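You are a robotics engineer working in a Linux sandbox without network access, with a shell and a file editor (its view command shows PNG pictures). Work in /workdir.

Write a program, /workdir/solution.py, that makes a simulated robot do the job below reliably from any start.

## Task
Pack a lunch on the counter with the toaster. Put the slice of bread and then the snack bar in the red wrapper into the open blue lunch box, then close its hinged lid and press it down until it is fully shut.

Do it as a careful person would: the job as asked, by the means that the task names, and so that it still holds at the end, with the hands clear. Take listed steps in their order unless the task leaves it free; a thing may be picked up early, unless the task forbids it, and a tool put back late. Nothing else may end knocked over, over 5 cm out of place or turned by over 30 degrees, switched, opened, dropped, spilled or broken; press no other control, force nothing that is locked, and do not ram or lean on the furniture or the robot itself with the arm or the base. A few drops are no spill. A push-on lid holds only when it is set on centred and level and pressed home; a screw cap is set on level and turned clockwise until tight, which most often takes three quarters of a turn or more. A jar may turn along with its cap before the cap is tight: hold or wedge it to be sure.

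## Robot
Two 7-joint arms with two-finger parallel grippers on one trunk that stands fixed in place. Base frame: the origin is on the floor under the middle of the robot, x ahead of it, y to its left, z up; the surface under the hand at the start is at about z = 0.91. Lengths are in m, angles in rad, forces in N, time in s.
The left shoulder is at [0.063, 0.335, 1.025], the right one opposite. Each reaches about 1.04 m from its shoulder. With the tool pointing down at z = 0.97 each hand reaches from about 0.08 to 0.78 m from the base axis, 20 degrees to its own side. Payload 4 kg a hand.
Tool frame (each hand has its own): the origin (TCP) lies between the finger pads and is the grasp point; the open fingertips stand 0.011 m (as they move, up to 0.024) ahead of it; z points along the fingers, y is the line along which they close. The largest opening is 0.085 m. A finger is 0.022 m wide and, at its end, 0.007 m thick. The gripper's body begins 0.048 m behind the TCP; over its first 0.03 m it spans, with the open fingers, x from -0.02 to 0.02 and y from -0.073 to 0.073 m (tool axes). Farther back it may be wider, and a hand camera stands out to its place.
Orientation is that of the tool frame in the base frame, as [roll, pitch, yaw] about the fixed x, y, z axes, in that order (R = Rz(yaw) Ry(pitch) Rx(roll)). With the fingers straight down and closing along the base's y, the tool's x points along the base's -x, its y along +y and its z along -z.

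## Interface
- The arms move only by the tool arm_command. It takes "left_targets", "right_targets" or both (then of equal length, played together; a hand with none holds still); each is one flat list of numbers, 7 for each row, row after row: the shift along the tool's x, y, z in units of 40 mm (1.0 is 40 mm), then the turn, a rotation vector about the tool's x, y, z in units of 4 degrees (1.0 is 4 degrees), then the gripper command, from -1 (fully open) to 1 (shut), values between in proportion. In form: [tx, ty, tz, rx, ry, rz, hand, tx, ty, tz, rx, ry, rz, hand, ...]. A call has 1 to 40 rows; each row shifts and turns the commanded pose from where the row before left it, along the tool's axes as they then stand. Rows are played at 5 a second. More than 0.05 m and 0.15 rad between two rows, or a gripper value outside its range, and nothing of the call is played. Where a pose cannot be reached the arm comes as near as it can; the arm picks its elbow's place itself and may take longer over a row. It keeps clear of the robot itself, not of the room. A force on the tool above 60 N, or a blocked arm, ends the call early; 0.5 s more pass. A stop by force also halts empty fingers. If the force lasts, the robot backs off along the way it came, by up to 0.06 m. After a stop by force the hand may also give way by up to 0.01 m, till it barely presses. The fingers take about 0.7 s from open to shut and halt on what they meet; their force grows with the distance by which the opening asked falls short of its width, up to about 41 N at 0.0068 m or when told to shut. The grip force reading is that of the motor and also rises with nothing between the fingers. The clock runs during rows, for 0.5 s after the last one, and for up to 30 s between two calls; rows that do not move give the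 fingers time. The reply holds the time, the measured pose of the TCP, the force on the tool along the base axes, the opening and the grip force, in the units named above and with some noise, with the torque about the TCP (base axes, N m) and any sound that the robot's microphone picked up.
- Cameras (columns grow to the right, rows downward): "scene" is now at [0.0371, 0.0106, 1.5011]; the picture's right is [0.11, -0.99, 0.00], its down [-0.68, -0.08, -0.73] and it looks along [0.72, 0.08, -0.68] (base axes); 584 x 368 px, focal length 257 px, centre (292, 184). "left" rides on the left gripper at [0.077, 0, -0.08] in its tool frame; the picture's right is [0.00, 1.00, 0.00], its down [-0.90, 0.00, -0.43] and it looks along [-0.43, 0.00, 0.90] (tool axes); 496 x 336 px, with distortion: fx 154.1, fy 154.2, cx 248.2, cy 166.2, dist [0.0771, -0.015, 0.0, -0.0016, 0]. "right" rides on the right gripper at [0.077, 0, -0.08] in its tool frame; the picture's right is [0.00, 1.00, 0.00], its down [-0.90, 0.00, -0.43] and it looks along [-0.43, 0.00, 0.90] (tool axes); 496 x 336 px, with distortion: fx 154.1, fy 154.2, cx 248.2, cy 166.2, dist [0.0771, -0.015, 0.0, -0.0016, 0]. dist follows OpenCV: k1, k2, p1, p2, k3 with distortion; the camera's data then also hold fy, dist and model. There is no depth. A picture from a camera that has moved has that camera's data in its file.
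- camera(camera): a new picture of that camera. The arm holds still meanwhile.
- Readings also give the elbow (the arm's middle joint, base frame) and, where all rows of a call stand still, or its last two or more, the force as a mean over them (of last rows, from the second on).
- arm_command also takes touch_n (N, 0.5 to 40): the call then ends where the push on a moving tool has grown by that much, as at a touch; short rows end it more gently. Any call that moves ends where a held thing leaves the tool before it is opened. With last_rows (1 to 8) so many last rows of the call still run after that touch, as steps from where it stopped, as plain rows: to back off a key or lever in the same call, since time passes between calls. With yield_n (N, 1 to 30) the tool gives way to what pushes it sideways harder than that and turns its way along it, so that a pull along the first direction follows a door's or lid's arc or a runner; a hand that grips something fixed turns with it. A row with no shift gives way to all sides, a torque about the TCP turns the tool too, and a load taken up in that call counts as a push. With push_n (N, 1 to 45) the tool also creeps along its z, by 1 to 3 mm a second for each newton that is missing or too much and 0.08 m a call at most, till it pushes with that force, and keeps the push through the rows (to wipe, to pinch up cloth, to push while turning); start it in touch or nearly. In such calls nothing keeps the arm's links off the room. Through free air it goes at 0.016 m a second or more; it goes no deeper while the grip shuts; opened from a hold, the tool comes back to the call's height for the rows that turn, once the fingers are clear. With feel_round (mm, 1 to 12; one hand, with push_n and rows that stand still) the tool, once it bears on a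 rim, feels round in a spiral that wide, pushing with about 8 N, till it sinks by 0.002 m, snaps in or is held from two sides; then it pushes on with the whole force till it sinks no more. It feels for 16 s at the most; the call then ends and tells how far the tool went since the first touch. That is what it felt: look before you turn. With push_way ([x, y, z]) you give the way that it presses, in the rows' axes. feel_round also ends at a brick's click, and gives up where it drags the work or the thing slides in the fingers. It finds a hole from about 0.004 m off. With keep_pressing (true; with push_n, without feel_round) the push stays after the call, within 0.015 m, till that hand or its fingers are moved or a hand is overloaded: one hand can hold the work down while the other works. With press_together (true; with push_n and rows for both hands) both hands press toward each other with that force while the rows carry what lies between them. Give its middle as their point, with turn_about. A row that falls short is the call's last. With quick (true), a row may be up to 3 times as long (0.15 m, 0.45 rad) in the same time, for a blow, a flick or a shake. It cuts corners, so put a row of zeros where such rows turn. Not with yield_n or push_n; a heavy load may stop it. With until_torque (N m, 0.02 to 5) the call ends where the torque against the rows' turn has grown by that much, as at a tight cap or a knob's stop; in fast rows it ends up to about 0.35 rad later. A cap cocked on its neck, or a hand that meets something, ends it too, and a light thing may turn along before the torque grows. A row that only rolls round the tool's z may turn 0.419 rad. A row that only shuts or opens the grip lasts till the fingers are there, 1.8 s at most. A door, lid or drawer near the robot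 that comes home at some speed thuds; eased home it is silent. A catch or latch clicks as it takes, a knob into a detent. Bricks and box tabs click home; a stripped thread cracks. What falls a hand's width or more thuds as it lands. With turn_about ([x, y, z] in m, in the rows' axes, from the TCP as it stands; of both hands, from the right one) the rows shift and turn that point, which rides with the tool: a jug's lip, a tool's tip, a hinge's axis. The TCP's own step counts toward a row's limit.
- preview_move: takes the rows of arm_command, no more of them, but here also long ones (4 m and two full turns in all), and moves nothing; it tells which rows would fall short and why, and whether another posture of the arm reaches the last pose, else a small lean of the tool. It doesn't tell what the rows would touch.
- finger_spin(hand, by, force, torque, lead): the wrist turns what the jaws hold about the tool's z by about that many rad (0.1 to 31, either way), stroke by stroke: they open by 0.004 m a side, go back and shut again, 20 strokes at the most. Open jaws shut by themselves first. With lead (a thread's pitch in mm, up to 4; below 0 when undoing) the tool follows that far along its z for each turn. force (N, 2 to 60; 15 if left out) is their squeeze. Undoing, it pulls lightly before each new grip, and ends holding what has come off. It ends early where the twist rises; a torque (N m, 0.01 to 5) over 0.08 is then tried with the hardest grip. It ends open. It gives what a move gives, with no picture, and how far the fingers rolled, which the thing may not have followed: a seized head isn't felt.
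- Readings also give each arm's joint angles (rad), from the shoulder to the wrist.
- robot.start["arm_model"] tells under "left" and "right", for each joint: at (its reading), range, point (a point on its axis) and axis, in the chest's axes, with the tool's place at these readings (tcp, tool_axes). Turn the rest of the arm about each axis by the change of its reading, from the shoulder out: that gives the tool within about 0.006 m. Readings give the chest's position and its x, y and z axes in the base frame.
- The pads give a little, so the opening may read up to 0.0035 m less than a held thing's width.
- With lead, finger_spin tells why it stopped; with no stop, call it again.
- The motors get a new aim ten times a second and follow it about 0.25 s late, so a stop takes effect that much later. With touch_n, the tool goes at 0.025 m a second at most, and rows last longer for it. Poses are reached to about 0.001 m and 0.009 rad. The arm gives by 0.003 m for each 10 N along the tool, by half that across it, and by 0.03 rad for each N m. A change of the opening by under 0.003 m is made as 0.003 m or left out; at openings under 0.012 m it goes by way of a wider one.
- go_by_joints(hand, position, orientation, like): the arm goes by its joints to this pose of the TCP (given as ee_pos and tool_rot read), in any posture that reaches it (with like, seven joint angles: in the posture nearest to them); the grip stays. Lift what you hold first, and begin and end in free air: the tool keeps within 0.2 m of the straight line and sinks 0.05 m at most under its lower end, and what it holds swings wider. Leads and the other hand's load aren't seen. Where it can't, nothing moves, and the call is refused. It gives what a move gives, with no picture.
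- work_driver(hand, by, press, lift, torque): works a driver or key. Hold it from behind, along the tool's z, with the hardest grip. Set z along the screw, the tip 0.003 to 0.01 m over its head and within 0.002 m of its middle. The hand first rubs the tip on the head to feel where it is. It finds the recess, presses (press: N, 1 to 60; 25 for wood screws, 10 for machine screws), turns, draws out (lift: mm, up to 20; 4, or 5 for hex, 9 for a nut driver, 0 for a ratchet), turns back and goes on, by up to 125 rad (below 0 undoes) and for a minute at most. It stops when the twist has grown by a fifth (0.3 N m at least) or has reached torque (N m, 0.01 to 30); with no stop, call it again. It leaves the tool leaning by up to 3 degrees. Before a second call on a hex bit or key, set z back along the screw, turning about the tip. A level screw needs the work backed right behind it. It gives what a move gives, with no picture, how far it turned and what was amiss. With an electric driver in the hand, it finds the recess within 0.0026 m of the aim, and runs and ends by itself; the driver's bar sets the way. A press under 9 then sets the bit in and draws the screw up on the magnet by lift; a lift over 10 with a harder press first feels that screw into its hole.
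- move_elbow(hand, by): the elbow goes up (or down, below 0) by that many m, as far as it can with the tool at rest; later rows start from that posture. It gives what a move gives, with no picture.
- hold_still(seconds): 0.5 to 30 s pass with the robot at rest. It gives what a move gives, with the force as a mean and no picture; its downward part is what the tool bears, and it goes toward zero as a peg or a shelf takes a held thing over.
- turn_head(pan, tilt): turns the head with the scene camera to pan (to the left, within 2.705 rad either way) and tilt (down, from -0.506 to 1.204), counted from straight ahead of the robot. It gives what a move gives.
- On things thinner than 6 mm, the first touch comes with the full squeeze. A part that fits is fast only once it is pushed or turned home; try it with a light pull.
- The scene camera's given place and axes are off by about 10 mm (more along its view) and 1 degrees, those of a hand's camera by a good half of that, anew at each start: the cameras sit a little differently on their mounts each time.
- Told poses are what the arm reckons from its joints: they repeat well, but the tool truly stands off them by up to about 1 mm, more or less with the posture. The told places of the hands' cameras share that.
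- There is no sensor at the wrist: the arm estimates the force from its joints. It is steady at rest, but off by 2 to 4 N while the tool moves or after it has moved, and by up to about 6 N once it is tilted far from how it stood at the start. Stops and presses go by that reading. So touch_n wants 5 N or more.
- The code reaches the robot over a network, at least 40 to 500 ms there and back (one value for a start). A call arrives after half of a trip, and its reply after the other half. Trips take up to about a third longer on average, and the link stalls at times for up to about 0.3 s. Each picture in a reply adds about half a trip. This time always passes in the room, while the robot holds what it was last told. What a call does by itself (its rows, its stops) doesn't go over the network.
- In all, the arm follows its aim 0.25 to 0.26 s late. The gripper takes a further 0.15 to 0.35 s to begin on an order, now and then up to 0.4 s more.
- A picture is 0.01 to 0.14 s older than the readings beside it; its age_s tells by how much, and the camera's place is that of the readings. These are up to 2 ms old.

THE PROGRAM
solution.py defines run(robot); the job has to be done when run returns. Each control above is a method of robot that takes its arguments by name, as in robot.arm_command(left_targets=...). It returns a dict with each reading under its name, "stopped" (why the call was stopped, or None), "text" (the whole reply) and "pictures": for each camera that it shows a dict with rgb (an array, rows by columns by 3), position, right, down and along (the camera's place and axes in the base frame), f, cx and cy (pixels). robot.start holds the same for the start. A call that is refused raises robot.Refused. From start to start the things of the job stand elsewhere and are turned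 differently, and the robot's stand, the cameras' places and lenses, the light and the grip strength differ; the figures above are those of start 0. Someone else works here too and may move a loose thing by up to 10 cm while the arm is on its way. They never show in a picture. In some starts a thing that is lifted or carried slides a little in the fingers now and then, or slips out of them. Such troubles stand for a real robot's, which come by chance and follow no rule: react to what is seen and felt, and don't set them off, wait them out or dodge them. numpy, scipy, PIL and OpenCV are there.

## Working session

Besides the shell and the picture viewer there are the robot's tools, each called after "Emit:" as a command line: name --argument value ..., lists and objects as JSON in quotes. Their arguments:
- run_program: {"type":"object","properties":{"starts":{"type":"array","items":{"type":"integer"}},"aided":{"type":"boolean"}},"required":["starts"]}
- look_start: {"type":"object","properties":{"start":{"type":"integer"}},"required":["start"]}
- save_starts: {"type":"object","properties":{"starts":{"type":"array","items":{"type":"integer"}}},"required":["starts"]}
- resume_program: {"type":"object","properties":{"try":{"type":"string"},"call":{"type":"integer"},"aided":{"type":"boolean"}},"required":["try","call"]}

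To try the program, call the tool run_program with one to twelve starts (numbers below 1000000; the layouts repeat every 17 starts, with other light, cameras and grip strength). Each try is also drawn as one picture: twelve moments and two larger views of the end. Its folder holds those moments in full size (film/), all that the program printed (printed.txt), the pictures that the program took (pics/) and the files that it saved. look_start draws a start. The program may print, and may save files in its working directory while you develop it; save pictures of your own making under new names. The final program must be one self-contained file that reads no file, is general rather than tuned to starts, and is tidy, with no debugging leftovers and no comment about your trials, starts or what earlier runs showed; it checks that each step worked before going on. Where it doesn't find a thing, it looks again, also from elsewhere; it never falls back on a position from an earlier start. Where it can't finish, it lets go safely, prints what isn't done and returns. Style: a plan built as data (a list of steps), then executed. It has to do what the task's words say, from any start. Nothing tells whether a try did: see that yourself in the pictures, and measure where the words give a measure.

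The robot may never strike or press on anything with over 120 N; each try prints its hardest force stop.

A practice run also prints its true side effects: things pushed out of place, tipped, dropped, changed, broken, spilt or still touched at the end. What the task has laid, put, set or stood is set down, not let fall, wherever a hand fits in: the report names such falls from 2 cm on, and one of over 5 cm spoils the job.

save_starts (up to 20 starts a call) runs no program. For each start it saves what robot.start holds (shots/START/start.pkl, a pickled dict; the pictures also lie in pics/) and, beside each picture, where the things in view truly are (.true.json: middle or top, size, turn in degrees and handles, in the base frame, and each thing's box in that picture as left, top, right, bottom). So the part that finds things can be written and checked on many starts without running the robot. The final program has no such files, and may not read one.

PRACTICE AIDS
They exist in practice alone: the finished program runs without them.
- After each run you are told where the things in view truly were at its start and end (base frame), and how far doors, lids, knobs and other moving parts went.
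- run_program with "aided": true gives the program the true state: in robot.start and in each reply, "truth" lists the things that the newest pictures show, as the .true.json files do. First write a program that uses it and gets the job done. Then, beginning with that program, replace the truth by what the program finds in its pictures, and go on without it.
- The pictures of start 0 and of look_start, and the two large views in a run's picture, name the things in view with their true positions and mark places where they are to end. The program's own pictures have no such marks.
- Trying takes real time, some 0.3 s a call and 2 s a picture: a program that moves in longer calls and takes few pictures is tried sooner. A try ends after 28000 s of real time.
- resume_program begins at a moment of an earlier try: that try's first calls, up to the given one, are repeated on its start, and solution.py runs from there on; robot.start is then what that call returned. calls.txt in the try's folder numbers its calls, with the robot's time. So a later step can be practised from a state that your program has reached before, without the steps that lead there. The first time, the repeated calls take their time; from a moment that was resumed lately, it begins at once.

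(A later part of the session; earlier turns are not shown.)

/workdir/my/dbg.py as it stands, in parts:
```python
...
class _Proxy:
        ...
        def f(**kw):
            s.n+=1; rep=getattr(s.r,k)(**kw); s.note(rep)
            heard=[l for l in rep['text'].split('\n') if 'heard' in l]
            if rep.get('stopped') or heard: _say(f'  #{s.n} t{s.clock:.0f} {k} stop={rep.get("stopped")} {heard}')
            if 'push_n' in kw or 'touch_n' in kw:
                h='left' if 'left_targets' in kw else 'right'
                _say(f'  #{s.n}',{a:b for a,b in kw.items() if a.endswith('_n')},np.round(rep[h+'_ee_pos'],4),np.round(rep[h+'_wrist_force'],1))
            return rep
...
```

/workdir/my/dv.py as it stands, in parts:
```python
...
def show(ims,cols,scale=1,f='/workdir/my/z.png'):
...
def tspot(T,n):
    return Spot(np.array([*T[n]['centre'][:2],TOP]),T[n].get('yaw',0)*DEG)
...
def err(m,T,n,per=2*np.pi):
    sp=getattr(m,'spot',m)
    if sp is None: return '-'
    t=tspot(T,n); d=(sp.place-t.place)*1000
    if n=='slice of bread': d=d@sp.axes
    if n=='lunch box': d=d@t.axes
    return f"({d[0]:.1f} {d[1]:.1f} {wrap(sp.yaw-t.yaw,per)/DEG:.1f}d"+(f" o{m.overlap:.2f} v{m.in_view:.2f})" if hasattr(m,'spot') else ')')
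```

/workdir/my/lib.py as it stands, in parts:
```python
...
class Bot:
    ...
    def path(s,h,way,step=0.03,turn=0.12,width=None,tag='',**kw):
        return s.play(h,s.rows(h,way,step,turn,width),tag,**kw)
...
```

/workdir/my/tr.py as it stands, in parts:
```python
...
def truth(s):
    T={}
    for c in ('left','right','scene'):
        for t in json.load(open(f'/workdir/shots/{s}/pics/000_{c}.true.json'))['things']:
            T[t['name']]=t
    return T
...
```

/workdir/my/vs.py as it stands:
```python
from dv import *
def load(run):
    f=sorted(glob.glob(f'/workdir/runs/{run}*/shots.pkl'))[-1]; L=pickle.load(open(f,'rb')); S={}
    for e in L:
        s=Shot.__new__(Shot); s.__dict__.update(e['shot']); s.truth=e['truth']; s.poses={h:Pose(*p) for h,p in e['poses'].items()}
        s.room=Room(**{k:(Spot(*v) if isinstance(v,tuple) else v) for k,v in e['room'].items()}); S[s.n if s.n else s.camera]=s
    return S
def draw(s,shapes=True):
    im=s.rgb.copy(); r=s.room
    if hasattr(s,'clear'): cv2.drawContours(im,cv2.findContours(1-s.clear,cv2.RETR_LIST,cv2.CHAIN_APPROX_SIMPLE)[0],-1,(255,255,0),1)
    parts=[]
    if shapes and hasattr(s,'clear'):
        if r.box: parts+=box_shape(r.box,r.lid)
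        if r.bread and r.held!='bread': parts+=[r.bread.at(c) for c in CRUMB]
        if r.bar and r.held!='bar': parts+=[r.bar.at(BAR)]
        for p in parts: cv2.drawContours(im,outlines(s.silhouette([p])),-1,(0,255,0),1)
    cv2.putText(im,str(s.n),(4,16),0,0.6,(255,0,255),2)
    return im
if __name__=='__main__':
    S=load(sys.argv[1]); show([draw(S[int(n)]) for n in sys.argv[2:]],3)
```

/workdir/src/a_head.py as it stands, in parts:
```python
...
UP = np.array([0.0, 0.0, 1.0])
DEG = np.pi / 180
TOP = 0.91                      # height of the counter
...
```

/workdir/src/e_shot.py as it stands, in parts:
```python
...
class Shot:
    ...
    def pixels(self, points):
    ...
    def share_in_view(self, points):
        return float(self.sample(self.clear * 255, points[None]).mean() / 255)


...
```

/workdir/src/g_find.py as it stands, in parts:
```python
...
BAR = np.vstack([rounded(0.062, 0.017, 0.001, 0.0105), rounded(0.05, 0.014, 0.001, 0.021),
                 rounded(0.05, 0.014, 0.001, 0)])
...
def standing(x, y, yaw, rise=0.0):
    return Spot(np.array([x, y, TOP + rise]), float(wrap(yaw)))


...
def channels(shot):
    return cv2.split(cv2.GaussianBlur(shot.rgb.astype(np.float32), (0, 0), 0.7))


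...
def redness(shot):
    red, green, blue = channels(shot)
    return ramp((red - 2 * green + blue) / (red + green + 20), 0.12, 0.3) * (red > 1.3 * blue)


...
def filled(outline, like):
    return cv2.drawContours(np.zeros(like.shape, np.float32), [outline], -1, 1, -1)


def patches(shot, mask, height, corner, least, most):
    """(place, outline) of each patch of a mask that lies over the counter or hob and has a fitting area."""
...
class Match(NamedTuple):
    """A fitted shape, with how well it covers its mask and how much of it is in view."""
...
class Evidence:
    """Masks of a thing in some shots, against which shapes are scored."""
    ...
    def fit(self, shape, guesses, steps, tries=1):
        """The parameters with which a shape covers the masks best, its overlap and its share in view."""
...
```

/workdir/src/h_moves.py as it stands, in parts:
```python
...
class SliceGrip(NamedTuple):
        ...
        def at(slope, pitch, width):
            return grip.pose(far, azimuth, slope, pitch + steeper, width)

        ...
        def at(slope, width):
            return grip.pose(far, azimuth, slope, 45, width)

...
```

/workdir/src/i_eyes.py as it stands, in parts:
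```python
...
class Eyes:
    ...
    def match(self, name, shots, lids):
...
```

```bash
cd /workdir; for s in 2 5 6; do echo == $s; cat runs/020_start$s/trace.txt | cut -c1-200; done; cat my/dv.py
```

```text
== 2
#0 t0 look over the counter
    see box [24, 29] o0.96 v1.00 err(1,2,1d) 
    see bread [24, 29] o0.95 v1.00 err(1,-0 yaw-71) 
    see bar [24, 29] o0.95 v1.00 err(2,-1,-1d) 
   truth box[0.672,0.028,0.931]41.0/0 bread[0.419,0.149,0.917]/0.923 bar[0.376,-0.009,0.921]-72.0/0 lid 105.0
#29 t60 slide the bread to the counter's edge
  plan slide the bread to the edge: r c0.8 az109 p90 [0.42  0.149 1.013]  0s
    see box [43, 44] o0.93 v0.17 err(6,-5,2d) 
    see bar [43, 44] o0.94 v1.00 err(-0,-1,2d) 
    see bread [43] o0.95 v0.60 err(2,-1 yaw-71) 
    see bread [46] o0.94 v0.50 err(-0,-1 yaw-73) 
  #47 {'touch_n': 8} [0.4204 0.1484 0.9431] [0.  0.6 1.5]
    see box [50, 51] o0.00 v0.00  
    see bar [50, 51] o0.95 v1.00 err(-0,2,-0d) 
    see bread [50] o0.94 v0.81 err(-2,0 yaw7) 
   truth box[0.672,0.028,0.931]41.0/0 bread[0.347,0.145,0.916]/0.923 bar[0.376,-0.009,0.921]-72.0/0 lid 105.0
#51 t141 take the bread
  SETBACK there is no clear way to take the bread
   truth box[0.672,0.028,0.931]41.0/0 bread[0.347,0.145,0.916]/0.923 bar[0.376,-0.009,0.921]-72.0/0 lid 105.0
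#51 t141 slide the bread to the counter's edge
  plan slide the bread to the edge: r c0.6 az-173 p90 [0.345 0.145 1.013]  0s
    see box [53, 54] o0.00 v0.00  
    see bar [53, 54] o0.95 v1.00 err(-0,2,-0d) 
    see bread [53] o0.93 v0.62 err(-2,-0 yaw7) 
    see bread [56] o0.93 v0.50 err(-2,-2 yaw5) 
  #57 {'touch_n': 8} [0.345  0.1455 0.9428] [0.6 0.2 2.7]
    see box [59, 60] o0.98 v0.09 err(19,12,1d) 
    see bar [59, 60] o0.94 v1.00 err(-0,2,0d) 
    see bread [59] o0.91 v0.67 err(-2,0 yaw-0) 
   truth box[0.672,0.028,0.931]41.0/0 bread[0.35,0.111,0.916]/0.923 bar[0.376,-0.009,0.921]-72.0/0 lid 105.0
#60 t165 take the bread
  plan take the bread: r c5.3 az-19 p43 [0.28  0.116 0.957] [1.57 0.24 0.  ] 4s
    see box [67, 68] o0.95 v1.00 err(4,-3,-1d) 
    see bar [67, 68] o0.89 v0.83 err(-0,2,1d) 
    see bread [67] o0.94 v0.75 err(-4,-1 yaw2) 
   truth box[0.672,0.028,0.931]41.0/0 bread[0.384,0.114,0.965]/1.021 bar[0.376,-0.009,0.921]-72.0/0 lid 105.0
#71 t198 lay the bread in the box
    see bar [72, 73] o0.94 v0.66 err(-0,1,-1d) 
    see box [72, 73] o0.95 v1.00 err(6,-2,-1d) 
    see bar [75, 76] o0.93 v1.00 err(-1,-0,1d) 
    see box [75, 76] o0.97 v0.87 err(6,4,1d) 
    see box [84] o0.98 v0.91 err(-0,2,1d) 
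    see bread [84] o0.92 v1.00 err(-1,-2 yaw43) 
   truth box[0.672,0.028,0.932]41.0/0 bread[0.7,0.055,0.921]/0.927 bar[0.376,-0.009,0.921]-72.0/0 lid 105.0
#85 t230 take the snack bar
  plan take the bar: r c3.3 az-73 p60 [0.37  0.017 1.014]  6s
    see box [93, 94] o0.85 v0.50 err(2,0,0d) 
    see bar [93] o0.96 v1.00 err(1,0,-0d) 
    see bar [96] o0.95 v1.00 err(1,0,0d) 
  #97 {'touch_n': 10} [ 0.3743 -0.001   0.9386] [0.5 0.5 1.2]
    width 0.0337 17.5
   truth box[0.672,0.028,0.932]41.0/0 bread[0.7,0.055,0.921]/0.927 bar[0.377,-0.009,0.956]-73.0/1 lid 105.0
#99 t263 set the snack bar in the box
    see box [100, 101] o0.98 v0.34 err(3,-0,1d) 
    see box [103, 104] o0.93 v0.75 err(-1,0,0d) 
  #106 {'touch_n': 6} [0.6863 0.0319 0.958 ] [ 0.1  0.9 -1.2]
    see box [110] o0.95 v1.00 err(-1,2,0d) 
    see bar [110] o0.71 v1.00 err(1,2,-0d) 
    see box [117] o0.98 v0.88 err(0,2,1d) 
    see bar [117] o0.58 v1.00 err(-5,3,3d) 
    see box [123] o0.97 v1.00 err(1,-0,-0d) 
    see bar [123] o0.51 v1.00 err(-8,5,19d) 
  SETBACK the bar is not where it was expected
   truth box[0.672,0.028,0.932]41.0/0 bread[0.7,0.055,0.921]/0.927 bar[0.693,0.037,0.937]42.0/0 lid 105.0
#125 t310 find the snack bar
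    see bar [129] o0.76 v1.00 err(-5,-4,-13d) 
    see box [137] o0.95 v1.00 err(-2,1,0d) 
    see bar [137] o0.72 v1.00 err(4,1,-1d) 
  SETBACK a move was refused: it found no way there; nothing moved
   truth box[0.672,0.028,0.932]41.0/0 bread[0.7,0.055,0.921]/0.927 bar[0.693,0.037,0.937]42.0/0 lid 105.0
#140 t343 fold the lid down
  plan push the lid over: l c0.3 az-4 p45 [0.539 0.16  1.115]  0s
    see box [145, 146] o0.90 v0.53 err(4,-2,2d) 
    see box [153, 154] o0.97 v1.00 err(4,-3,0d) lid-0 
   truth box[0.672,0.028,0.932]41.0/0 bread[0.701,0.055,0.921]/0.927 bar[0.693,0.037,0.937]41.0/0 lid 2.6
#154 t371 press the lid shut
  plan press the lid: l c1.6 az0 p55 [ 0.648 -0.012  1.08 ]  0s
  SETBACK the arm did not arrive: None
   truth box[0.672,0.028,0.932]41.0/0 bread[0.701,0.055,0.921]/0.927 bar[0.693,0.037,0.937]41.0/0 lid 2.6
#155 t374 press the lid shut
  plan press the lid: l c1.6 az0 p55 [ 0.648 -0.012  1.08 ]  0s
    see box [160, 161] o0.91 v0.62 err(1,-2,1d) 
  #163 {'push_n': 14} [ 0.694  -0.0127  1.0137] [-2.3 -0.4 14.4]
    lowest 0.9871 axes z [ 0.59  0.   -0.81]
  #164 t395 arm_command stop=None ['heard: click']
  #164 {'push_n': 26} [ 0.6946 -0.0132  1.0099] [-4.5  0.3 26. ]
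    lowest 0.9833 axes z [ 0.59  0.01 -0.8 ]
  #165 t397 arm_command stop=stopped in row 5 (left hand): the held thing left the tool; the commanded pose is now the measured one []
   truth box[0.668,0.03,0.931]41.0/0 bread[0.697,0.057,0.921]/0.927 bar[0.689,0.039,0.937]41.0/0 lid -0.0
#166 t398 take the hands away
    see box [172] o0.97 v1.00 err(8,-1,-0d) lid-8 
   truth box[0.668,0.03,0.931]41.0/0 bread[0.697,0.057,0.921]/0.927 bar[0.689,0.039,0.937]41.0/0 lid -0.0
== 5
#0 t0 look over the counter
    see box [23, 27] o0.96 v1.00 err(1,-0,-0d) 
    see bread [23, 27] o0.96 v1.00 err(1,2 yaw-58) 
    see bar [23, 27] o0.91 v1.00 err(-1,-0,-1d) 
   truth box[0.76,0.056,0.931]88.0/0 bread[0.519,0.112,0.917]/0.923 bar[0.549,-0.02,0.921]-11.0/0 lid 105.0
#27 t54 slide the bread to the counter's edge
  plan slide the bread to the edge: r c1.0 az122 p90 [0.52  0.114 1.013]  0s
    see box [39, 40] o0.97 v0.50 err(-1,-4,-2d) 
    see bar [39, 40] o0.95 v0.58 err(-0,0,-1d) 
    see bread [39] o0.96 v0.56 err(-0,-1 yaw-58) 
    see bread [42] o0.97 v0.50 err(-1,-1 yaw-59) 
  #43 {'touch_n': 8} [0.5189 0.1104 0.943 ] [1.2 0.5 1.6]
    see box [46, 47] o0.00 v0.00  
    see bar [46, 47] o0.91 v1.00 err(-1,-0,-2d) 
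    see bread [46] o0.89 v0.75 err(-3,1 yaw-2) 
   truth box[0.76,0.056,0.931]88.0/0 bread[0.4,0.079,0.916]/0.923 bar[0.549,-0.02,0.921]-11.0/0 lid 105.0
#47 t119 take the bread
  SETBACK there is no clear way to take the bread
   truth box[0.76,0.056,0.931]88.0/0 bread[0.4,0.079,0.916]/0.923 bar[0.549,-0.02,0.921]-11.0/0 lid 105.0
#47 t119 slide the bread to the counter's edge
  plan slide the bread to the edge: r c0.0 az178 p90 [0.397 0.08  1.013]  0s
    see box [49, 50] o0.00 v0.00  
    see bar [49, 50] o0.92 v1.00 err(-1,-1,-1d) 
    see bread [49] o0.93 v0.56 err(-4,1 yaw-2) 
    see bread [52] o0.95 v0.50 err(-4,-0 yaw-3) 
  #53 {'touch_n': 8} [0.3964 0.0795 0.9432] [0.1 1.3 2.2]
    see box [55, 56] o0.00 v0.00  
    see bar [55, 56] o0.92 v1.00 err(-1,-1,-1d) 
    see bread [55] o0.93 v0.65 err(-4,-0 yaw-0) 
   truth box[0.76,0.056,0.931]88.0/0 bread[0.401,0.077,0.916]/0.923 bar[0.549,-0.02,0.921]-11.0/0 lid 105.0
#56 t157 take the bread
  plan take the bread: l c4.4 az10 p45 [0.328 0.075 0.957] [-1.57  0.12  0.  ] 6s
    see box [69, 70] o0.96 v1.00 err(-2,-0,2d) 
    see bar [69, 70] o0.92 v1.00 err(-1,-0,-1d) 
    see bread [69] o0.81 v0.78 err(-6,1 yaw-2) 
   truth box[0.76,0.056,0.931]88.0/0 bread[0.434,0.076,0.961]/1.016 bar[0.549,-0.02,0.921]-11.0/0 lid 105.0
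#73 t203 lay the bread in the box
    see bar [74, 75] o0.93 v0.71 err(-2,-0,-2d) 
    see box [74, 75] o0.96 v1.00 err(-1,-1,1d) 
    see bar [78, 79] o0.89 v1.00 err(-0,0,-0d) 
    see box [78, 79] o0.94 v0.88 err(2,0,0d) 
  SETBACK the bread is not where it was expected
   truth box[0.76,0.056,0.932]88.0/0 bread[0.76,0.016,0.921]/0.927 bar[0.549,-0.02,0.921]-11.0/0 lid 105.0
#82 t227 find the bread
    see bread [89] o0.31 v1.00 err(-393,-140 yaw50) 
    see bread [93] o0.00 v0.00  
    see bread [95] o0.00 v0.00  
    see bread [97] o0.00 v0.00  
    see bread [99] o0.00 v0.00  
    see bread [102] o0.93 v1.00 err(-0,2 yaw-89) 
  SETBACK the bread is not where it was expected
   truth box[0.76,0.056,0.932]88.0/0 bread[0.76,0.016,0.921]/0.927 bar[0.549,-0.02,0.921]-11.0/0 lid 105.0
#102 t263 find the bread
    see bread [106] o0.33 v1.00 err(-393,-140 yaw50) 
    see bread [109] o0.00 v0.00  
    see bread [112] o0.00 v0.00  
    see bread [114] o0.00 v0.00  
    see bread [116] o0.48 v1.00 err(-404,254 yaw2) 
    see bread [118] o0.93 v1.00 err(-1,3 yaw-89) 
  SETBACK the bread is not where it was expected
   truth box[0.76,0.056,0.932]88.0/0 bread[0.76,0.016,0.921]/0.927 bar[0.549,-0.02,0.921]-11.0/0 lid 105.0
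#118 t290 find the bread
    see bread [123] o0.33 v1.00 err(-393,-137 yaw50) 
    see bread [126] o0.53 v1.00 err(4,2 yaw-94) 
    see bread [128] o0.00 v0.00  
    see bread [131] o0.00 v0.00  
    see bread [133] o0.00 v0.00  
    see bread [136] o0.93 v1.00 err(0,3 yaw-90) 
  SETBACK the bread is not where it was expected
   truth box[0.76,0.056,0.932]88.0/0 bread[0.76,0.016,0.921]/0.927 bar[0.549,-0.02,0.921]-11.0/0 lid 105.0
#136 t320 find the bread
    see bread [141] o0.27 v1.00 err(-395,-104 yaw48) 
    see bread [144] o0.00 v0.00  
    see bread [147] o0.00 v0.00  
    see bread [149] o0.00 v0.00  
    see bread [151] o0.00 v0.00  
    see bread [154] o0.94 v1.00 err(-3,3 yaw-91) 
  SETBACK the bread is not where it was expected
   truth box[0.76,0.056,0.932]88.0/0 bread[0.76,0.016,0.921]/0.927 bar[0.549,-0.02,0.921]-11.0/0 lid 105.0
== 6
#0 t0 look over the counter
    see box [23, 27] o0.94 v1.00 err(1,1,1d) 
    see bread [23, 27] o0.95 v1.00 err(1,-1 yaw-115) 
    see bar [23, 27] o0.93 v1.00 err(1,0,2d) 
   truth box[0.65,0.059,0.931]176.0/0 bread[0.435,0.107,0.917]/0.923 bar[0.384,-0.089,0.921]-93.0/0 lid 105.0
#27 t53 slide the bread to the counter's edge
  plan slide the bread to the edge: l c0.2 az65 p90 [0.436 0.106 1.013]  0s
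    see box [30, 31] o0.97 v0.50 err(1,1,1d) 
    see bar [30, 31] o0.93 v1.00 err(0,0,2d) 
    see bread [30] o0.95 v0.56 err(1,0 yaw-115) 
    see bread [33] o0.97 v0.50 err(-1,1 yaw-116) 
  #34 {'touch_n': 8} [0.4356 0.1075 0.9432] [-1.4 -0.3  1.5]
    see box [37, 38] o0.93 v0.71 err(-1,2,-0d) 
    see bar [37, 38] o0.93 v1.00 err(1,0,2d) 
    see bread [37] o0.95 v0.77 err(1,-1 yaw-178) 
   truth box[0.65,0.059,0.931]176.0/0 bread[0.348,0.111,0.916]/0.923 bar[0.384,-0.089,0.921]-93.0/0 lid 105.0
#38 t83 take the bread
  plan take the bread: r c2.1 az2 p45 [0.28  0.108 0.957] [-1.57  0.    0.  ] 2s
    see box [49, 50] o0.93 v1.00 err(-1,-3,1d) 
    see bar [49, 50] o0.76 v1.00 err(-2,3,8d) 
    see bread [49] o0.61 v1.00 err(-3,-8 yaw85) 
    see bread [54] o0.90 v1.00 err(0,-1 yaw-177) 
  plan take the bread: r c1.4 az3 p45 [0.28  0.107 0.957] [-1.57  0.    0.  ] 2s
    see box [59, 60] o0.93 v1.00 err(3,-3,1d) 
    see bar [59, 60] o0.76 v1.00 err(1,-1,7d) 
    see bread [59] o0.62 v1.00 err(-2,-7 yaw86) 
   truth box[0.65,0.059,0.931]176.0/0 bread[0.383,0.112,0.965]/1.022 bar[0.384,-0.089,0.921]-93.0/0 lid 105.0
#63 t130 lay the bread in the box
    see bar [64, 65] o0.36 v1.00 err(388,450,-47d) 
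    see box [64, 65] o0.96 v0.81 err(2,-3,-0d) 
    see bar [67, 68] o0.93 v1.00 err(1,-1,0d) 
    see box [67, 68] o0.95 v0.85 err(2,3,-2d) 
    see box [75] o0.98 v0.99 err(3,-3,0d) 
    see bread [75] o0.95 v1.00 err(-0,-1 yaw177) 
   truth box[0.65,0.059,0.932]176.0/0 bread[0.689,0.059,0.921]/0.927 bar[0.384,-0.089,0.921]-93.0/0 lid 105.0
#76 t155 take the snack bar
  plan take the bar: r c1.7 az-91 p75 [ 0.385 -0.074  1.018]  4s
    see box [80, 81] o0.79 v0.53 err(3,5,1d) 
    see bar [80] o0.88 v1.00 err(2,-0,1d) 
    see bar [83] o0.92 v1.00 err(1,1,-0d) 
  SETBACK the bar was moved
   truth box[0.65,0.059,0.932]176.0/0 bread[0.689,0.059,0.921]/0.927 bar[0.384,-0.144,0.921]-93.0/0 lid 105.0
#84 t171 take the snack bar
  plan take the bar: r c1.5 az-93 p60 [ 0.387 -0.115  1.014]  3s
    see box [86, 87] o0.86 v0.31 err(2,-3,0d) 
    see bar [86] o0.93 v1.00 err(2,0,0d) 
    see bar [89] o0.90 v1.00 err(1,-0,0d) 
  #90 {'touch_n': 10} [ 0.3863 -0.1353  0.9404] [0.8 3.6 0.2]
    width 0.0336 18.7
   truth box[0.65,0.059,0.932]176.0/0 bread[0.689,0.059,0.921]/0.927 bar[0.386,-0.144,0.956]-93.0/1 lid 105.0
#92 t181 set the snack bar in the box
    see box [93, 94] o0.99 v0.30 err(2,-3,0d) 
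    see box [96, 97] o0.93 v0.72 err(-0,0,1d) 
    see box [99, 100] o0.93 v0.72 err(-1,-0,1d) 
  #102 {'touch_n': 6} [0.6659 0.0642 0.9572] [2.9 0.7 1.5]
    see box [105] o0.98 v1.00 err(1,-2,1d) 
    see bar [105] o0.49 v1.00 err(1,6,5d) 
    see box [109] o0.98 v0.91 err(2,0,-0d) 
    see bar [109] o0.47 v1.00 err(-2,-1,-1d) 
    see box [115] o0.98 v0.91 err(2,-2,0d) 
    see bar [115] o0.51 v1.00 err(-1,7,4d) 
  SETBACK the bar is not where it was expected
   truth box[0.65,0.059,0.932]176.0/0 bread[0.689,0.059,0.921]/0.927 bar[0.674,0.062,0.937]-4.0/1 lid 105.0
#116 t214 find the snack bar
    see bar [123] o0.77 v1.00 err(-6,-3,7d) 
    see box [127] o0.98 v0.97 err(0,-1,1d) 
    see bar [127] o0.74 v1.00 err(-1,1,1d) 
    see box [134] o0.95 v0.91 err(-1,-6,2d) 
    see bar [134] o0.64 v1.00 err(-1,-0,1d) 
    see box [145] o0.97 v1.00 err(1,-3,0d) 
    see bar [145] o0.72 v1.00 err(1,-2,4d) 
  SETBACK the bar is not where it was expected
   truth box[0.65,0.059,0.932]176.0/0 bread[0.689,0.059,0.921]/0.927 bar[0.674,0.062,0.937]-4.0/1 lid 105.0
#147 t279 find the snack bar
  #148 t281 go_by_joints stop=stopped (right hand): the arm was blocked (hand on something outside); the commanded pose is now the measured one []
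  SETBACK the arm did not arrive: stopped (right hand): the arm was blocked (hand on something outside); the commanded pose is now the measured one
   truth box[0.649,0.058,0.931]177.0/0 bread[0.688,0.058,0.921]/0.927 bar[0.673,0.061,0.937]-3.0/1 lid 105.0
  #149 t282 arm_command stop=stopped in row 4 (right hand): the arm was blocked; the commanded pose is now the measured one []
#150 t284 find the snack bar
    see bar [154] o0.67 v1.00 err(-9,-2,6d) 
    see bar [158] o0.59 v1.00 err(0,-2,5d) 
    see bar [162] o0.00 v0.00  
    see bar [165] o0.53 v1.00 err(-0,5,6d) 
    see bar [167] o0.86 v0.50 err(-2,0,0d) 
    see box [169] o0.98 v0.94 err(-1,-2,-0d) 
    see bar [169] o0.53 v1.00 err(-2,3,3d) 
  SETBACK the arm did not arrive: None
   truth box[0.649,0.058,0.931]177.0/0 bread[0.688,0.058,0.921]/0.927 bar[0.673,0.061,0.937]-3.0/1 lid 105.0
#173 t327 fold the lid down
  plan push the lid over: l c1.1 az12 p45 [ 0.505 -0.11   1.102]  1s
    see box [178, 179] o0.95 v0.75 err(1,0,-1d) 
    see box [187, 188] o0.96 v1.00 err(-0,-2,0d) lid-1 
   truth box[0.649,0.058,0.931]177.0/0 bread[0.688,0.058,0.921]/0.928 bar[0.673,0.062,0.937]-3.0/1 lid 2.6
#188 t356 press the lid shut
  plan press the lid: l c1.2 az-90 p66 [0.651 0.148 1.09 ]  1s
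    see box [196, 197] o0.97 v1.00 err(-1,-0,-0d) 
  #199 {'push_n': 14} [0.651  0.1154 1.0138] [-3.6  0.4 13.9]
    lowest 0.9866 axes z [ 0.42 -0.   -0.91]
  #200 t384 arm_command stop=None ['heard: click']
  #200 {'push_n': 26} [0.6514 0.1154 1.0099] [-4.3  2.  25.3]
    lowest 0.9826 axes z [ 0.41 -0.01 -0.91]
  #201 t385 arm_command stop=stopped in row 5 (left hand): the held thing left the tool; the commanded pose is now the measured one []
   truth box[0.65,0.057,0.931]176.0/0 bread[0.689,0.057,0.921]/0.928 bar[0.674,0.061,0.937]-3.0/1 lid -0.0
#202 t387 take the hands away
    see box [205] o0.97 v1.00 err(3,2,2d) lid-5 
   truth box[0.65,0.057,0.931]176.0/0 bread[0.689,0.057,0.921]/0.928 bar[0.674,0.061,0.937]-3.0/1 lid -0.0
import sys, pickle, glob, time, os
sys.path.insert(0,'/workdir/my')
_src='/workdir/src/'
for _f in sorted(glob.glob(_src+'[a-y]_*.py')):
    exec(compile(open(_f).read(),_f,'exec'))
np.set_printoptions(precision=4, suppress=True, linewidth=170)
def logs(pat='*'):
    return sorted(glob.glob(f'/workdir/runs/{pat}/log.pkl'))
def shots_of(f):
    L=pickle.load(open(f,'rb')); S=[]
    for e in L:
        s=Shot(e['cam'],e['pic']); s.pose=Pose(*e['poses'][e['cam']]) if e['cam']!='scene' else None; s.tag=e['tag']; s.truth=e['truth']; S.append(s)
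    return S
def show(ims,cols,scale=1,f='/workdir/my/z.png'):
    ims=[cv2.cvtColor(i,cv2.COLOR_GRAY2RGB) if i.ndim==2 else i for i in ims]
    h=max(i.shape[0] for i in ims); w=max(i.shape[1] for i in ims)
    ims=[np.pad(i,((0,h-i.shape[0]),(0,w-i.shape[1]),(0,0))) for i in ims]
    while len(ims)%cols: ims.append(ims[0]*0)
    im=np.vstack([np.hstack(ims[i:i+cols]) for i in range(0,len(ims),cols)])
    if scale!=1: im=cv2.resize(im,None,fx=scale,fy=scale,interpolation=cv2.INTER_CUBIC if scale>1 else cv2.INTER_AREA)
    cv2.imwrite(f,im[...,::-1])

def calibrated(f):
    S=shots_of(f); c=f.replace('log.pkl','mount.pkl')
    if not os.path.exists(c): pickle.dump(calibrate([s for s in S if s.tag in('start','s','parked')],(0.55,-0.1))[0],open(c,'wb'))
    M=pickle.load(open(c,'rb'))
    for s in S:
        s.correct(M[s.camera])
        if s.pose: s.blank_fingers(s.pose)
    return S
def tspot(T,n):
    return Spot(np.array([*T[n]['centre'][:2],TOP]),T[n].get('yaw',0)*DEG)
def tbread(T):
    t=T['slice of bread']; return Spot(np.array([*t['centre'][:2],TOP]),0)
def tcorner(T):
    k=T['toaster browning dial']['centre']; return np.array([k[0]-0.571,k[1]+0.28,0]).round(2)
def err(m,T,n,per=2*np.pi):
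    sp=getattr(m,'spot',m)
    if sp is None: return '-'
    t=tspot(T,n); d=(sp.place-t.place)*1000
    if n=='slice of bread': d=d@sp.axes
    if n=='lunch box': d=d@t.axes
    return f"({d[0]:.1f} {d[1]:.1f} {wrap(sp.yaw-t.yaw,per)/DEG:.1f}d"+(f" o{m.overlap:.2f} v{m.in_view:.2f})" if hasattr(m,'spot') else ')')
```

```bash
cd /workdir/my; export OMP_NUM_THREADS=1; python3 - <<'E'
from vs import *
S=load('020_start6'); T=load('020_start2')
show([draw(S[n],False) for n in (105,109,115,127)]+[draw(T[n],False) for n in (110,117)],3)
E
```

```text
(no output)
```

View /workdir/my/z.png

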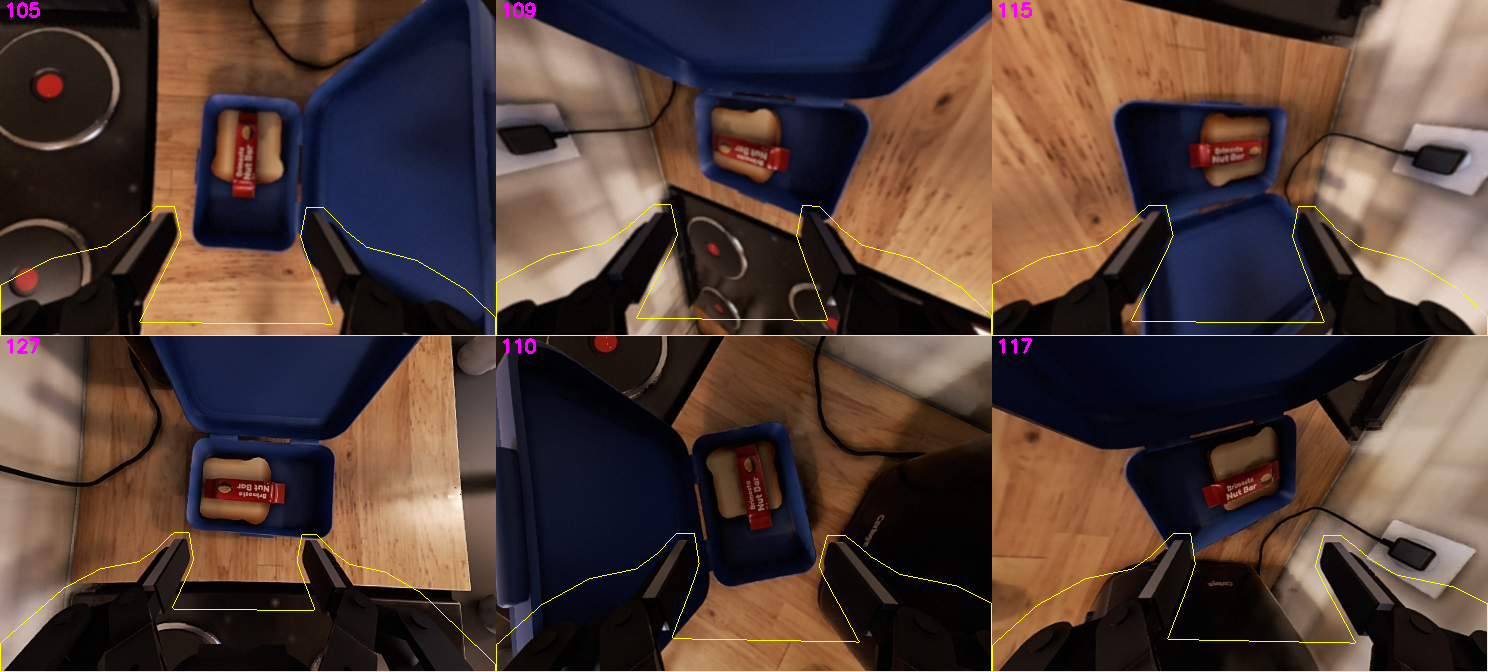

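```bash
cd /workdir/my; export OMP_NUM_THREADS=1; python3 - <<'E'
from vs import *
S=load('020_start6'); T=load('020_start2')
ims=[]
for s in [S[105],S[109],S[115],S[127],T[110],T[117]]:
    c=s.pixels(s.room.box.place+0.02*UP).astype(int); sl=np.s_[c[1]-65:c[1]+65,c[0]-65:c[0]+65]
    r,g,b=channels(s)
    f1=(r-2*g+b)/(r+g+20); f2=(r-g)/(r+g+10); f3=(g-b)/(r-np.minimum(g,b)+10)
    ims+=[s.rgb[sl],np.uint8(redness(s)*255)[sl],np.uint8(np.clip(f1/0.8,0,1)*255)[sl],np.uint8(np.clip(f3*2+0.2,0,1)*255)[sl]]
show(ims,8,1.5)
E
```

```text
<stdin>:7: RuntimeWarning: divide by zero encountered in divide
```

View /workdir/my/z.png

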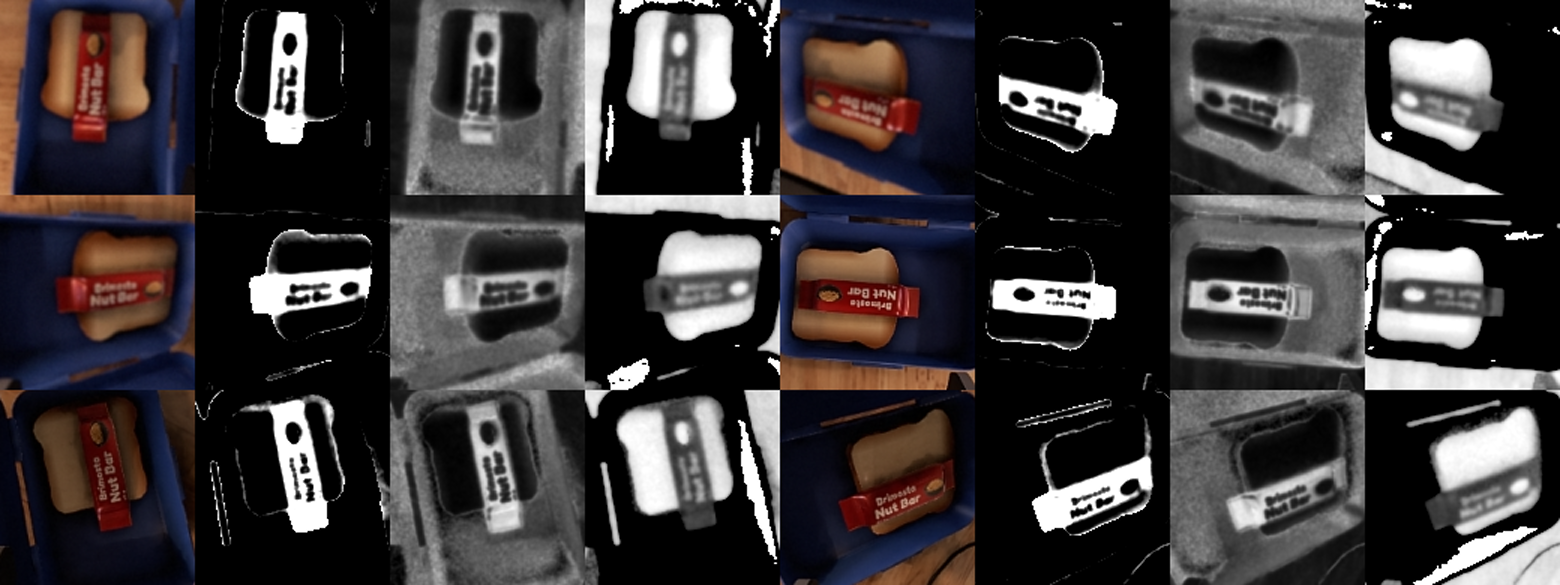

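```bash
cd /workdir/my; export OMP_NUM_THREADS=1; cat > e1.py <<'E'
from vs import *
runs=sorted(os.path.basename(os.path.dirname(f)) for f in glob.glob('/workdir/runs/*/shots.pkl'))
def redA(shot):
    return cv2.morphologyEx(np.uint8(redness(shot) > 0.5), cv2.MORPH_CLOSE, np.ones((3, 3), np.uint8))
def redB(shot):
    red, green, blue = channels(shot)
    m=np.uint8((red - 2 * green + blue > 0.25*(red + green + 20)) & (red > 1.3 * blue))
    m=cv2.morphologyEx(m, cv2.MORPH_OPEN, np.ones((3, 3), np.uint8))
    return cv2.morphologyEx(m, cv2.MORPH_CLOSE, np.ones((7, 7), np.uint8))
def redC(shot):
    red, green, blue = channels(shot)
    m=np.uint8((red - 2 * green + blue > 0.21*(red + green + 20)) & (red > 1.3 * blue))
    m=cv2.morphologyEx(m, cv2.MORPH_OPEN, np.ones((3, 3), np.uint8))
    return cv2.morphologyEx(m, cv2.MORPH_CLOSE, np.ones((7, 7), np.uint8))
def fb(shot, corner, rise, red):
    matches = [Match()]
    for place, outline in patches(shot, red, TOP + rise + 0.012, corner, 0.0015, 0.01):
        best, *score = Evidence([shot], [filled(cv2.convexHull(outline), red)]).fit(
            lambda x, y, yaw: [standing(x, y, yaw, rise).at(BAR)],
            [(*place[:2], yaw * DEG) for yaw in range(0, 180, 10)], np.array([0.005, 0.005, 5 * DEG]))
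        matches.append(Match(standing(*best, rise), *score))
    return max(matches, key=lambda match: match.overlap)
for r in runs:
    S=load(r); last=[s for s in S.values() if s.room.corner][0].room.corner
    for n,s in S.items():
        if not hasattr(s,'clear') or 'snack bar' not in s.truth or s.room.held=='bar' or s.room.lid<1: continue
        t=s.truth['snack bar']; z=t['centre'][2]-0.0105-TOP
        if s.share_in_view(tspot(s.truth,'snack bar').at(BAR))<0.9: continue
        if z<0.01 and isinstance(n,int) and n%4: continue
        print(r,n,s.camera[0],f'{z:.3f}',*[err(fb(s,last,z,f(s)),s.truth,'snack bar',np.pi).ljust(38) for f in (redA,redB,redC)])
E
python3 e1.py
```

```text
019_start0 32 l 0.001 (1.6 3.0 -1.1d o0.91 v1.00)            (1.4 4.0 -2.2d o0.91 v1.00)            (2.0 3.7 -2.4d o0.91 v1.00)           
019_start0 88 l 0.017 (2.6 2.4 0.5d o0.81 v1.00)             (0.7 0.4 -1.0d o0.91 v1.00)            (1.8 1.3 -0.4d o0.89 v1.00)           
019_start0 89 s 0.017 (-5.8 1.5 -1.6d o0.64 v1.00)           -                                      (-5.5 -2.0 -3.1d o0.79 v1.00)         
019_start0 103 l 0.017 (3.8 1.0 0.5d o0.77 v1.00)             (1.6 1.5 -0.3d o0.92 v1.00)            (3.7 1.3 0.3d o0.89 v1.00)            
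019_start0 104 s 0.017 (-5.8 1.3 -1.5d o0.81 v1.00)           (-37.9 1.5 2.2d o0.46 v1.00)           (-26.6 -0.7 8.8d o0.51 v1.00)         
020_start1 40 s 0.001 (-2.3 1.6 -1.0d o0.93 v1.00)           (-0.5 -0.1 0.2d o0.94 v1.00)           (-2.1 0.4 -0.1d o0.93 v1.00)          
020_start1 56 r 0.001 (1.0 1.1 -0.5d o0.92 v1.00)            (0.1 0.6 -0.7d o0.93 v1.00)            (-0.2 1.4 -0.5d o0.92 v1.00)          
020_start1 103 r 0.017 (1.7 -0.9 -0.8d o0.51 v1.00)           (0.0 -1.7 0.5d o0.87 v1.00)            (-0.6 -0.7 1.5d o0.83 v1.00)          
020_start1 109 r 0.017 (-5.7 -3.1 -0.3d o0.83 v1.00)          (-4.0 -2.2 1.7d o0.94 v1.00)           (-4.4 -2.6 0.6d o0.90 v1.00)          
020_start1 116 r 0.017 -                                      -                                      -                                     
020_start1 117 s 0.017 (-4.2 0.2 -23.0d o0.59 v1.00)          (-10.6 -2.6 -3.7d o0.80 v1.00)         (-9.3 -1.2 -2.4d o0.81 v1.00)         
020_start1 118 r 0.017 -                                      -                                      -                                     
020_start1 119 s 0.017 (-6.3 -1.5 -5.6d o0.56 v1.00)          (-5.9 -2.6 -1.5d o0.79 v1.00)          (-8.6 -2.9 3.9d o0.82 v1.00)          
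020_start2 44 s 0.001 (-1.3 -0.1 1.4d o0.94 v1.00)           (-0.2 -1.4 0.1d o0.90 v1.00)           (-1.3 -0.3 1.4d o0.94 v1.00)          
020_start2 60 s 0.001 (-1.0 0.0 0.7d o0.94 v1.00)            (-0.8 -0.1 2.1d o0.92 v1.00)           (-1.5 1.6 1.0d o0.94 v1.00)           
020_start2 76 s 0.001 (-0.2 -0.7 1.9d o0.94 v1.00)           (0.3 -1.4 -0.1d o0.90 v1.00)           (-1.1 -0.4 1.9d o0.93 v1.00)          
020_start2 96 r 0.001 (1.2 0.0 0.3d o0.95 v1.00)             (1.3 0.1 -0.6d o0.96 v1.00)            (1.4 0.1 0.2d o0.95 v1.00)            
020_start2 110 r 0.017 (0.7 1.5 -0.5d o0.71 v1.00)            (0.2 -0.3 -0.7d o0.92 v1.00)           (-1.3 1.5 1.6d o0.75 v1.00)           
020_start2 111 s 0.017 (-1.4 -5.7 -8.4d o0.82 v0.86)          (-23.8 -14.9 -10.7d o0.66 v1.00)       (-15.3 -13.7 -15.8d o0.75 v1.00)      
020_start2 117 r 0.017 (-4.5 3.8 0.7d o0.58 v1.00)            (-1.2 0.6 -1.0d o0.95 v1.00)           (-1.3 0.6 -1.0d o0.89 v1.00)          
020_start2 123 r 0.017 (-9.9 4.9 20.7d o0.52 v1.00)           (-3.1 0.7 -2.0d o0.62 v1.00)           (-2.8 0.6 -2.3d o0.60 v1.00)          
020_start2 124 s 0.017 (-3.4 1.0 -17.4d o0.97 v0.73)          -                                      (-7.9 -6.3 -22.8d o0.79 v0.91)        
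020_start2 129 s 0.017 (-6.4 -3.9 -14.6d o0.77 v1.00)         (-24.2 -14.7 -10.7d o0.66 v1.00)       (-17.8 -14.0 -11.2d o0.77 v1.00)      
020_start2 137 l 0.017 (1.7 1.4 -0.3d o0.72 v1.00)            (0.5 -0.1 -1.2d o0.92 v1.00)           (0.2 0.2 -0.9d o0.80 v1.00)           
020_start3 40 r 0.001 (-0.5 0.6 -0.1d o0.94 v1.00)           (0.3 0.5 0.7d o0.94 v1.00)             (-0.4 0.5 -0.6d o0.94 v1.00)          
020_start3 56 s 0.001 (0.3 2.7 0.2d o0.91 v0.85)             (0.2 2.5 0.5d o0.91 v0.85)             (-0.1 2.3 -0.4d o0.91 v0.87)          
020_start3 104 s 0.001 (-1.5 0.3 0.1d o0.93 v0.91)            (0.4 3.5 -0.5d o0.91 v0.75)            (0.4 3.7 -0.0d o0.92 v0.73)           
020_start3 128 r 0.001 -                                      -                                      -                                     
020_start4 32 s 0.001 (-0.8 -0.7 1.6d o0.93 v1.00)           (-1.2 -0.9 0.4d o0.91 v1.00)           (-1.4 -1.0 1.0d o0.92 v1.00)          
020_start4 88 s 0.017 (0.1 -4.6 -11.3d o0.78 v1.00)          (0.1 -1.4 2.7d o0.81 v1.00)            (-2.9 -2.7 -1.2d o0.80 v1.00)         
020_start5 56 s 0.001 (-0.8 -0.7 -1.1d o0.92 v1.00)          (-7.0 0.5 1.0d o0.83 v1.00)            (-1.7 -0.1 -0.8d o0.92 v1.00)         
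020_start5 116 l 0.001 (-1.3 0.5 -2.3d o0.91 v1.00)           (-1.5 0.6 -0.8d o0.89 v1.00)           (-1.3 -0.1 -0.4d o0.91 v1.00)         
020_start5 136 l 0.001 (1.5 2.9 -0.0d o0.91 v1.00)            (1.1 2.7 -0.3d o0.93 v1.00)            (1.3 3.0 0.0d o0.91 v1.00)            
020_start5 144 l 0.001 (0.6 1.2 -0.3d o0.90 v1.00)            (0.5 1.1 -0.3d o0.92 v1.00)            (0.5 1.0 -0.3d o0.90 v1.00)           
020_start6 68 s 0.001 (1.0 0.2 0.3d o0.93 v1.00)             (0.4 0.1 1.2d o0.91 v1.00)             (0.7 0.2 1.0d o0.93 v1.00)            
020_start6 76 s 0.001 (0.8 0.3 1.6d o0.93 v1.00)             (0.3 0.4 2.0d o0.90 v1.00)             (0.7 0.5 1.5d o0.93 v1.00)            
020_start6 80 r 0.001 (2.4 -0.3 0.8d o0.88 v1.00)            (1.4 0.7 0.8d o0.92 v1.00)             (2.5 -0.0 0.8d o0.89 v1.00)           
020_start6 105 r 0.017 (1.0 3.9 4.0d o0.49 v1.00)             (-0.0 0.4 0.5d o0.89 v1.00)            (-0.2 0.1 1.5d o0.88 v1.00)           
020_start6 106 s 0.017 (-6.5 -3.0 7.3d o0.64 v1.00)           (-8.5 2.0 2.6d o0.91 v1.00)            (-7.0 2.1 2.9d o0.95 v1.00)           
020_start6 109 r 0.017 (-2.1 -3.1 -1.3d o0.47 v1.00)          (-1.7 -0.2 1.6d o0.93 v1.00)           (-1.7 -0.1 1.7d o0.91 v1.00)          
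020_start6 115 r 0.017 (-1.3 6.3 7.5d o0.52 v1.00)            (-0.5 0.7 0.1d o0.92 v1.00)            (-1.8 0.9 0.4d o0.89 v1.00)           
020_start6 123 s 0.017 (-6.6 -3.1 7.3d o0.77 v1.00)           (-8.3 1.5 2.1d o0.91 v1.00)            (-7.2 1.9 2.5d o0.93 v1.00)           
020_start6 127 l 0.017 (-1.4 1.4 1.1d o0.74 v1.00)            (-1.9 0.8 0.1d o0.93 v1.00)            (-1.5 0.8 0.2d o0.93 v1.00)           
020_start6 128 s 0.017 (-6.5 -3.2 7.1d o0.69 v1.00)           (-7.0 2.0 2.5d o0.93 v1.00)            (-9.9 2.1 3.2d o0.92 v1.00)           
020_start6 134 l 0.017 (-1.8 -0.2 0.4d o0.64 v1.00)           (-1.7 0.2 1.7d o0.94 v1.00)            (-1.6 -0.0 1.5d o0.90 v1.00)          
020_start6 145 r 0.017 (0.8 -2.4 4.6d o0.72 v1.00)            (-1.0 0.8 2.6d o0.90 v1.00)            (-0.8 0.5 1.5d o0.88 v1.00)           
020_start6 146 s 0.017 (-7.2 1.1 0.9d o0.64 v1.00)            (-9.1 1.5 1.6d o0.91 v1.00)            (-9.5 1.6 2.4d o0.92 v1.00)           
020_start6 154 s 0.017 (-8.7 -3.9 8.3d o0.67 v1.00)           (-7.4 1.8 -0.5d o0.90 v1.00)           (-8.4 0.5 4.3d o0.89 v1.00)           
020_start6 158 l 0.017 (-0.7 -4.8 4.6d o0.59 v1.00)           (-0.1 1.1 0.6d o0.91 v1.00)            (-1.3 1.6 -0.6d o0.89 v1.00)          
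020_start6 162 l 0.017 -                                      -                                      -                                     
020_start6 165 l 0.017 (-0.2 5.2 6.5d o0.53 v1.00)            (-1.7 0.5 0.2d o0.91 v1.00)            (-1.7 0.4 -0.8d o0.89 v1.00)          
020_start6 169 l 0.017 (-0.5 3.2 3.7d o0.53 v1.00)            (-0.8 0.2 -0.2d o0.92 v1.00)           (-2.6 0.3 -0.2d o0.89 v1.00)          
020_start6 170 s 0.017 (-6.3 -0.3 2.7d o0.67 v1.00)           (-8.1 2.4 0.9d o0.90 v1.00)            (-7.1 1.1 4.0d o0.91 v1.00)           
020_start6 178 l 0.017 (-4.8 -1.3 -0.8d o0.69 v1.00)          (-4.3 -0.1 1.4d o0.94 v1.00)           (-4.4 -0.0 1.7d o0.92 v1.00)          
```

```bash
cd /workdir/my; export OMP_NUM_THREADS=1; ls ../runs/020_start3 ../runs/020_start3/film; sed -n 66,75p ../runs/020_start3/calls.txt | cut -c1-300; sed -n 144,152p ../runs/020_start6/calls.txt | cut -c1-600;  python3 - <<'E'
from vs import *
S=load('020_start3'); T=load('020_start2'); U=load('020_start6')
print(list(S))
show([draw(S[n],False) for n in (108,113,114,116,117,128)]+[draw(T[n],False) for n in (72,75)]+[draw(U[67],False)],3)
E
```

```text
../runs/020_start3:
calls.txt
film
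film.png
pics
printed.txt
shots.pkl
solution.py
trace.txt

../runs/020_start3/film:
00_0s.png
01_25s.png
02_47s.png
03_82s.png
04_106s.png
05_137s.png
06_154s.png
07_184s.png
08_239s.png
09_284s.png
10_318s.png
11_369s.png
66 179.4 s go_by_joints
67 181.8 s go_by_joints
68 182.9 s arm_command
69 183.2 s camera
70 183.6 s camera
71 190.7 s arm_command
72 192.8 s arm_command
73 201.9 s go_by_joints
74 204.9 s go_by_joints
75 208.2 s go_by_joints
144 276.2 s arm_command
145 276.2 s camera
146 276.4 s camera
147 278.7 s arm_command
148 280.6 s go_by_joints
149 281.9 s arm_command
150 283.7 s arm_command
151 285.9 s go_by_joints
152 288.8 s go_by_joints
['scene', 'right', 'left', 6, 10, 15, 20, 23, 27, 40, 41, 43, 46, 47, 49, 50, 52, 55, 56, 69, 70, 88, 89, 93, 94, 97, 98, 100, 103, 104, 108, 109, 112, 113, 114, 116, 117, 128, 129]
```

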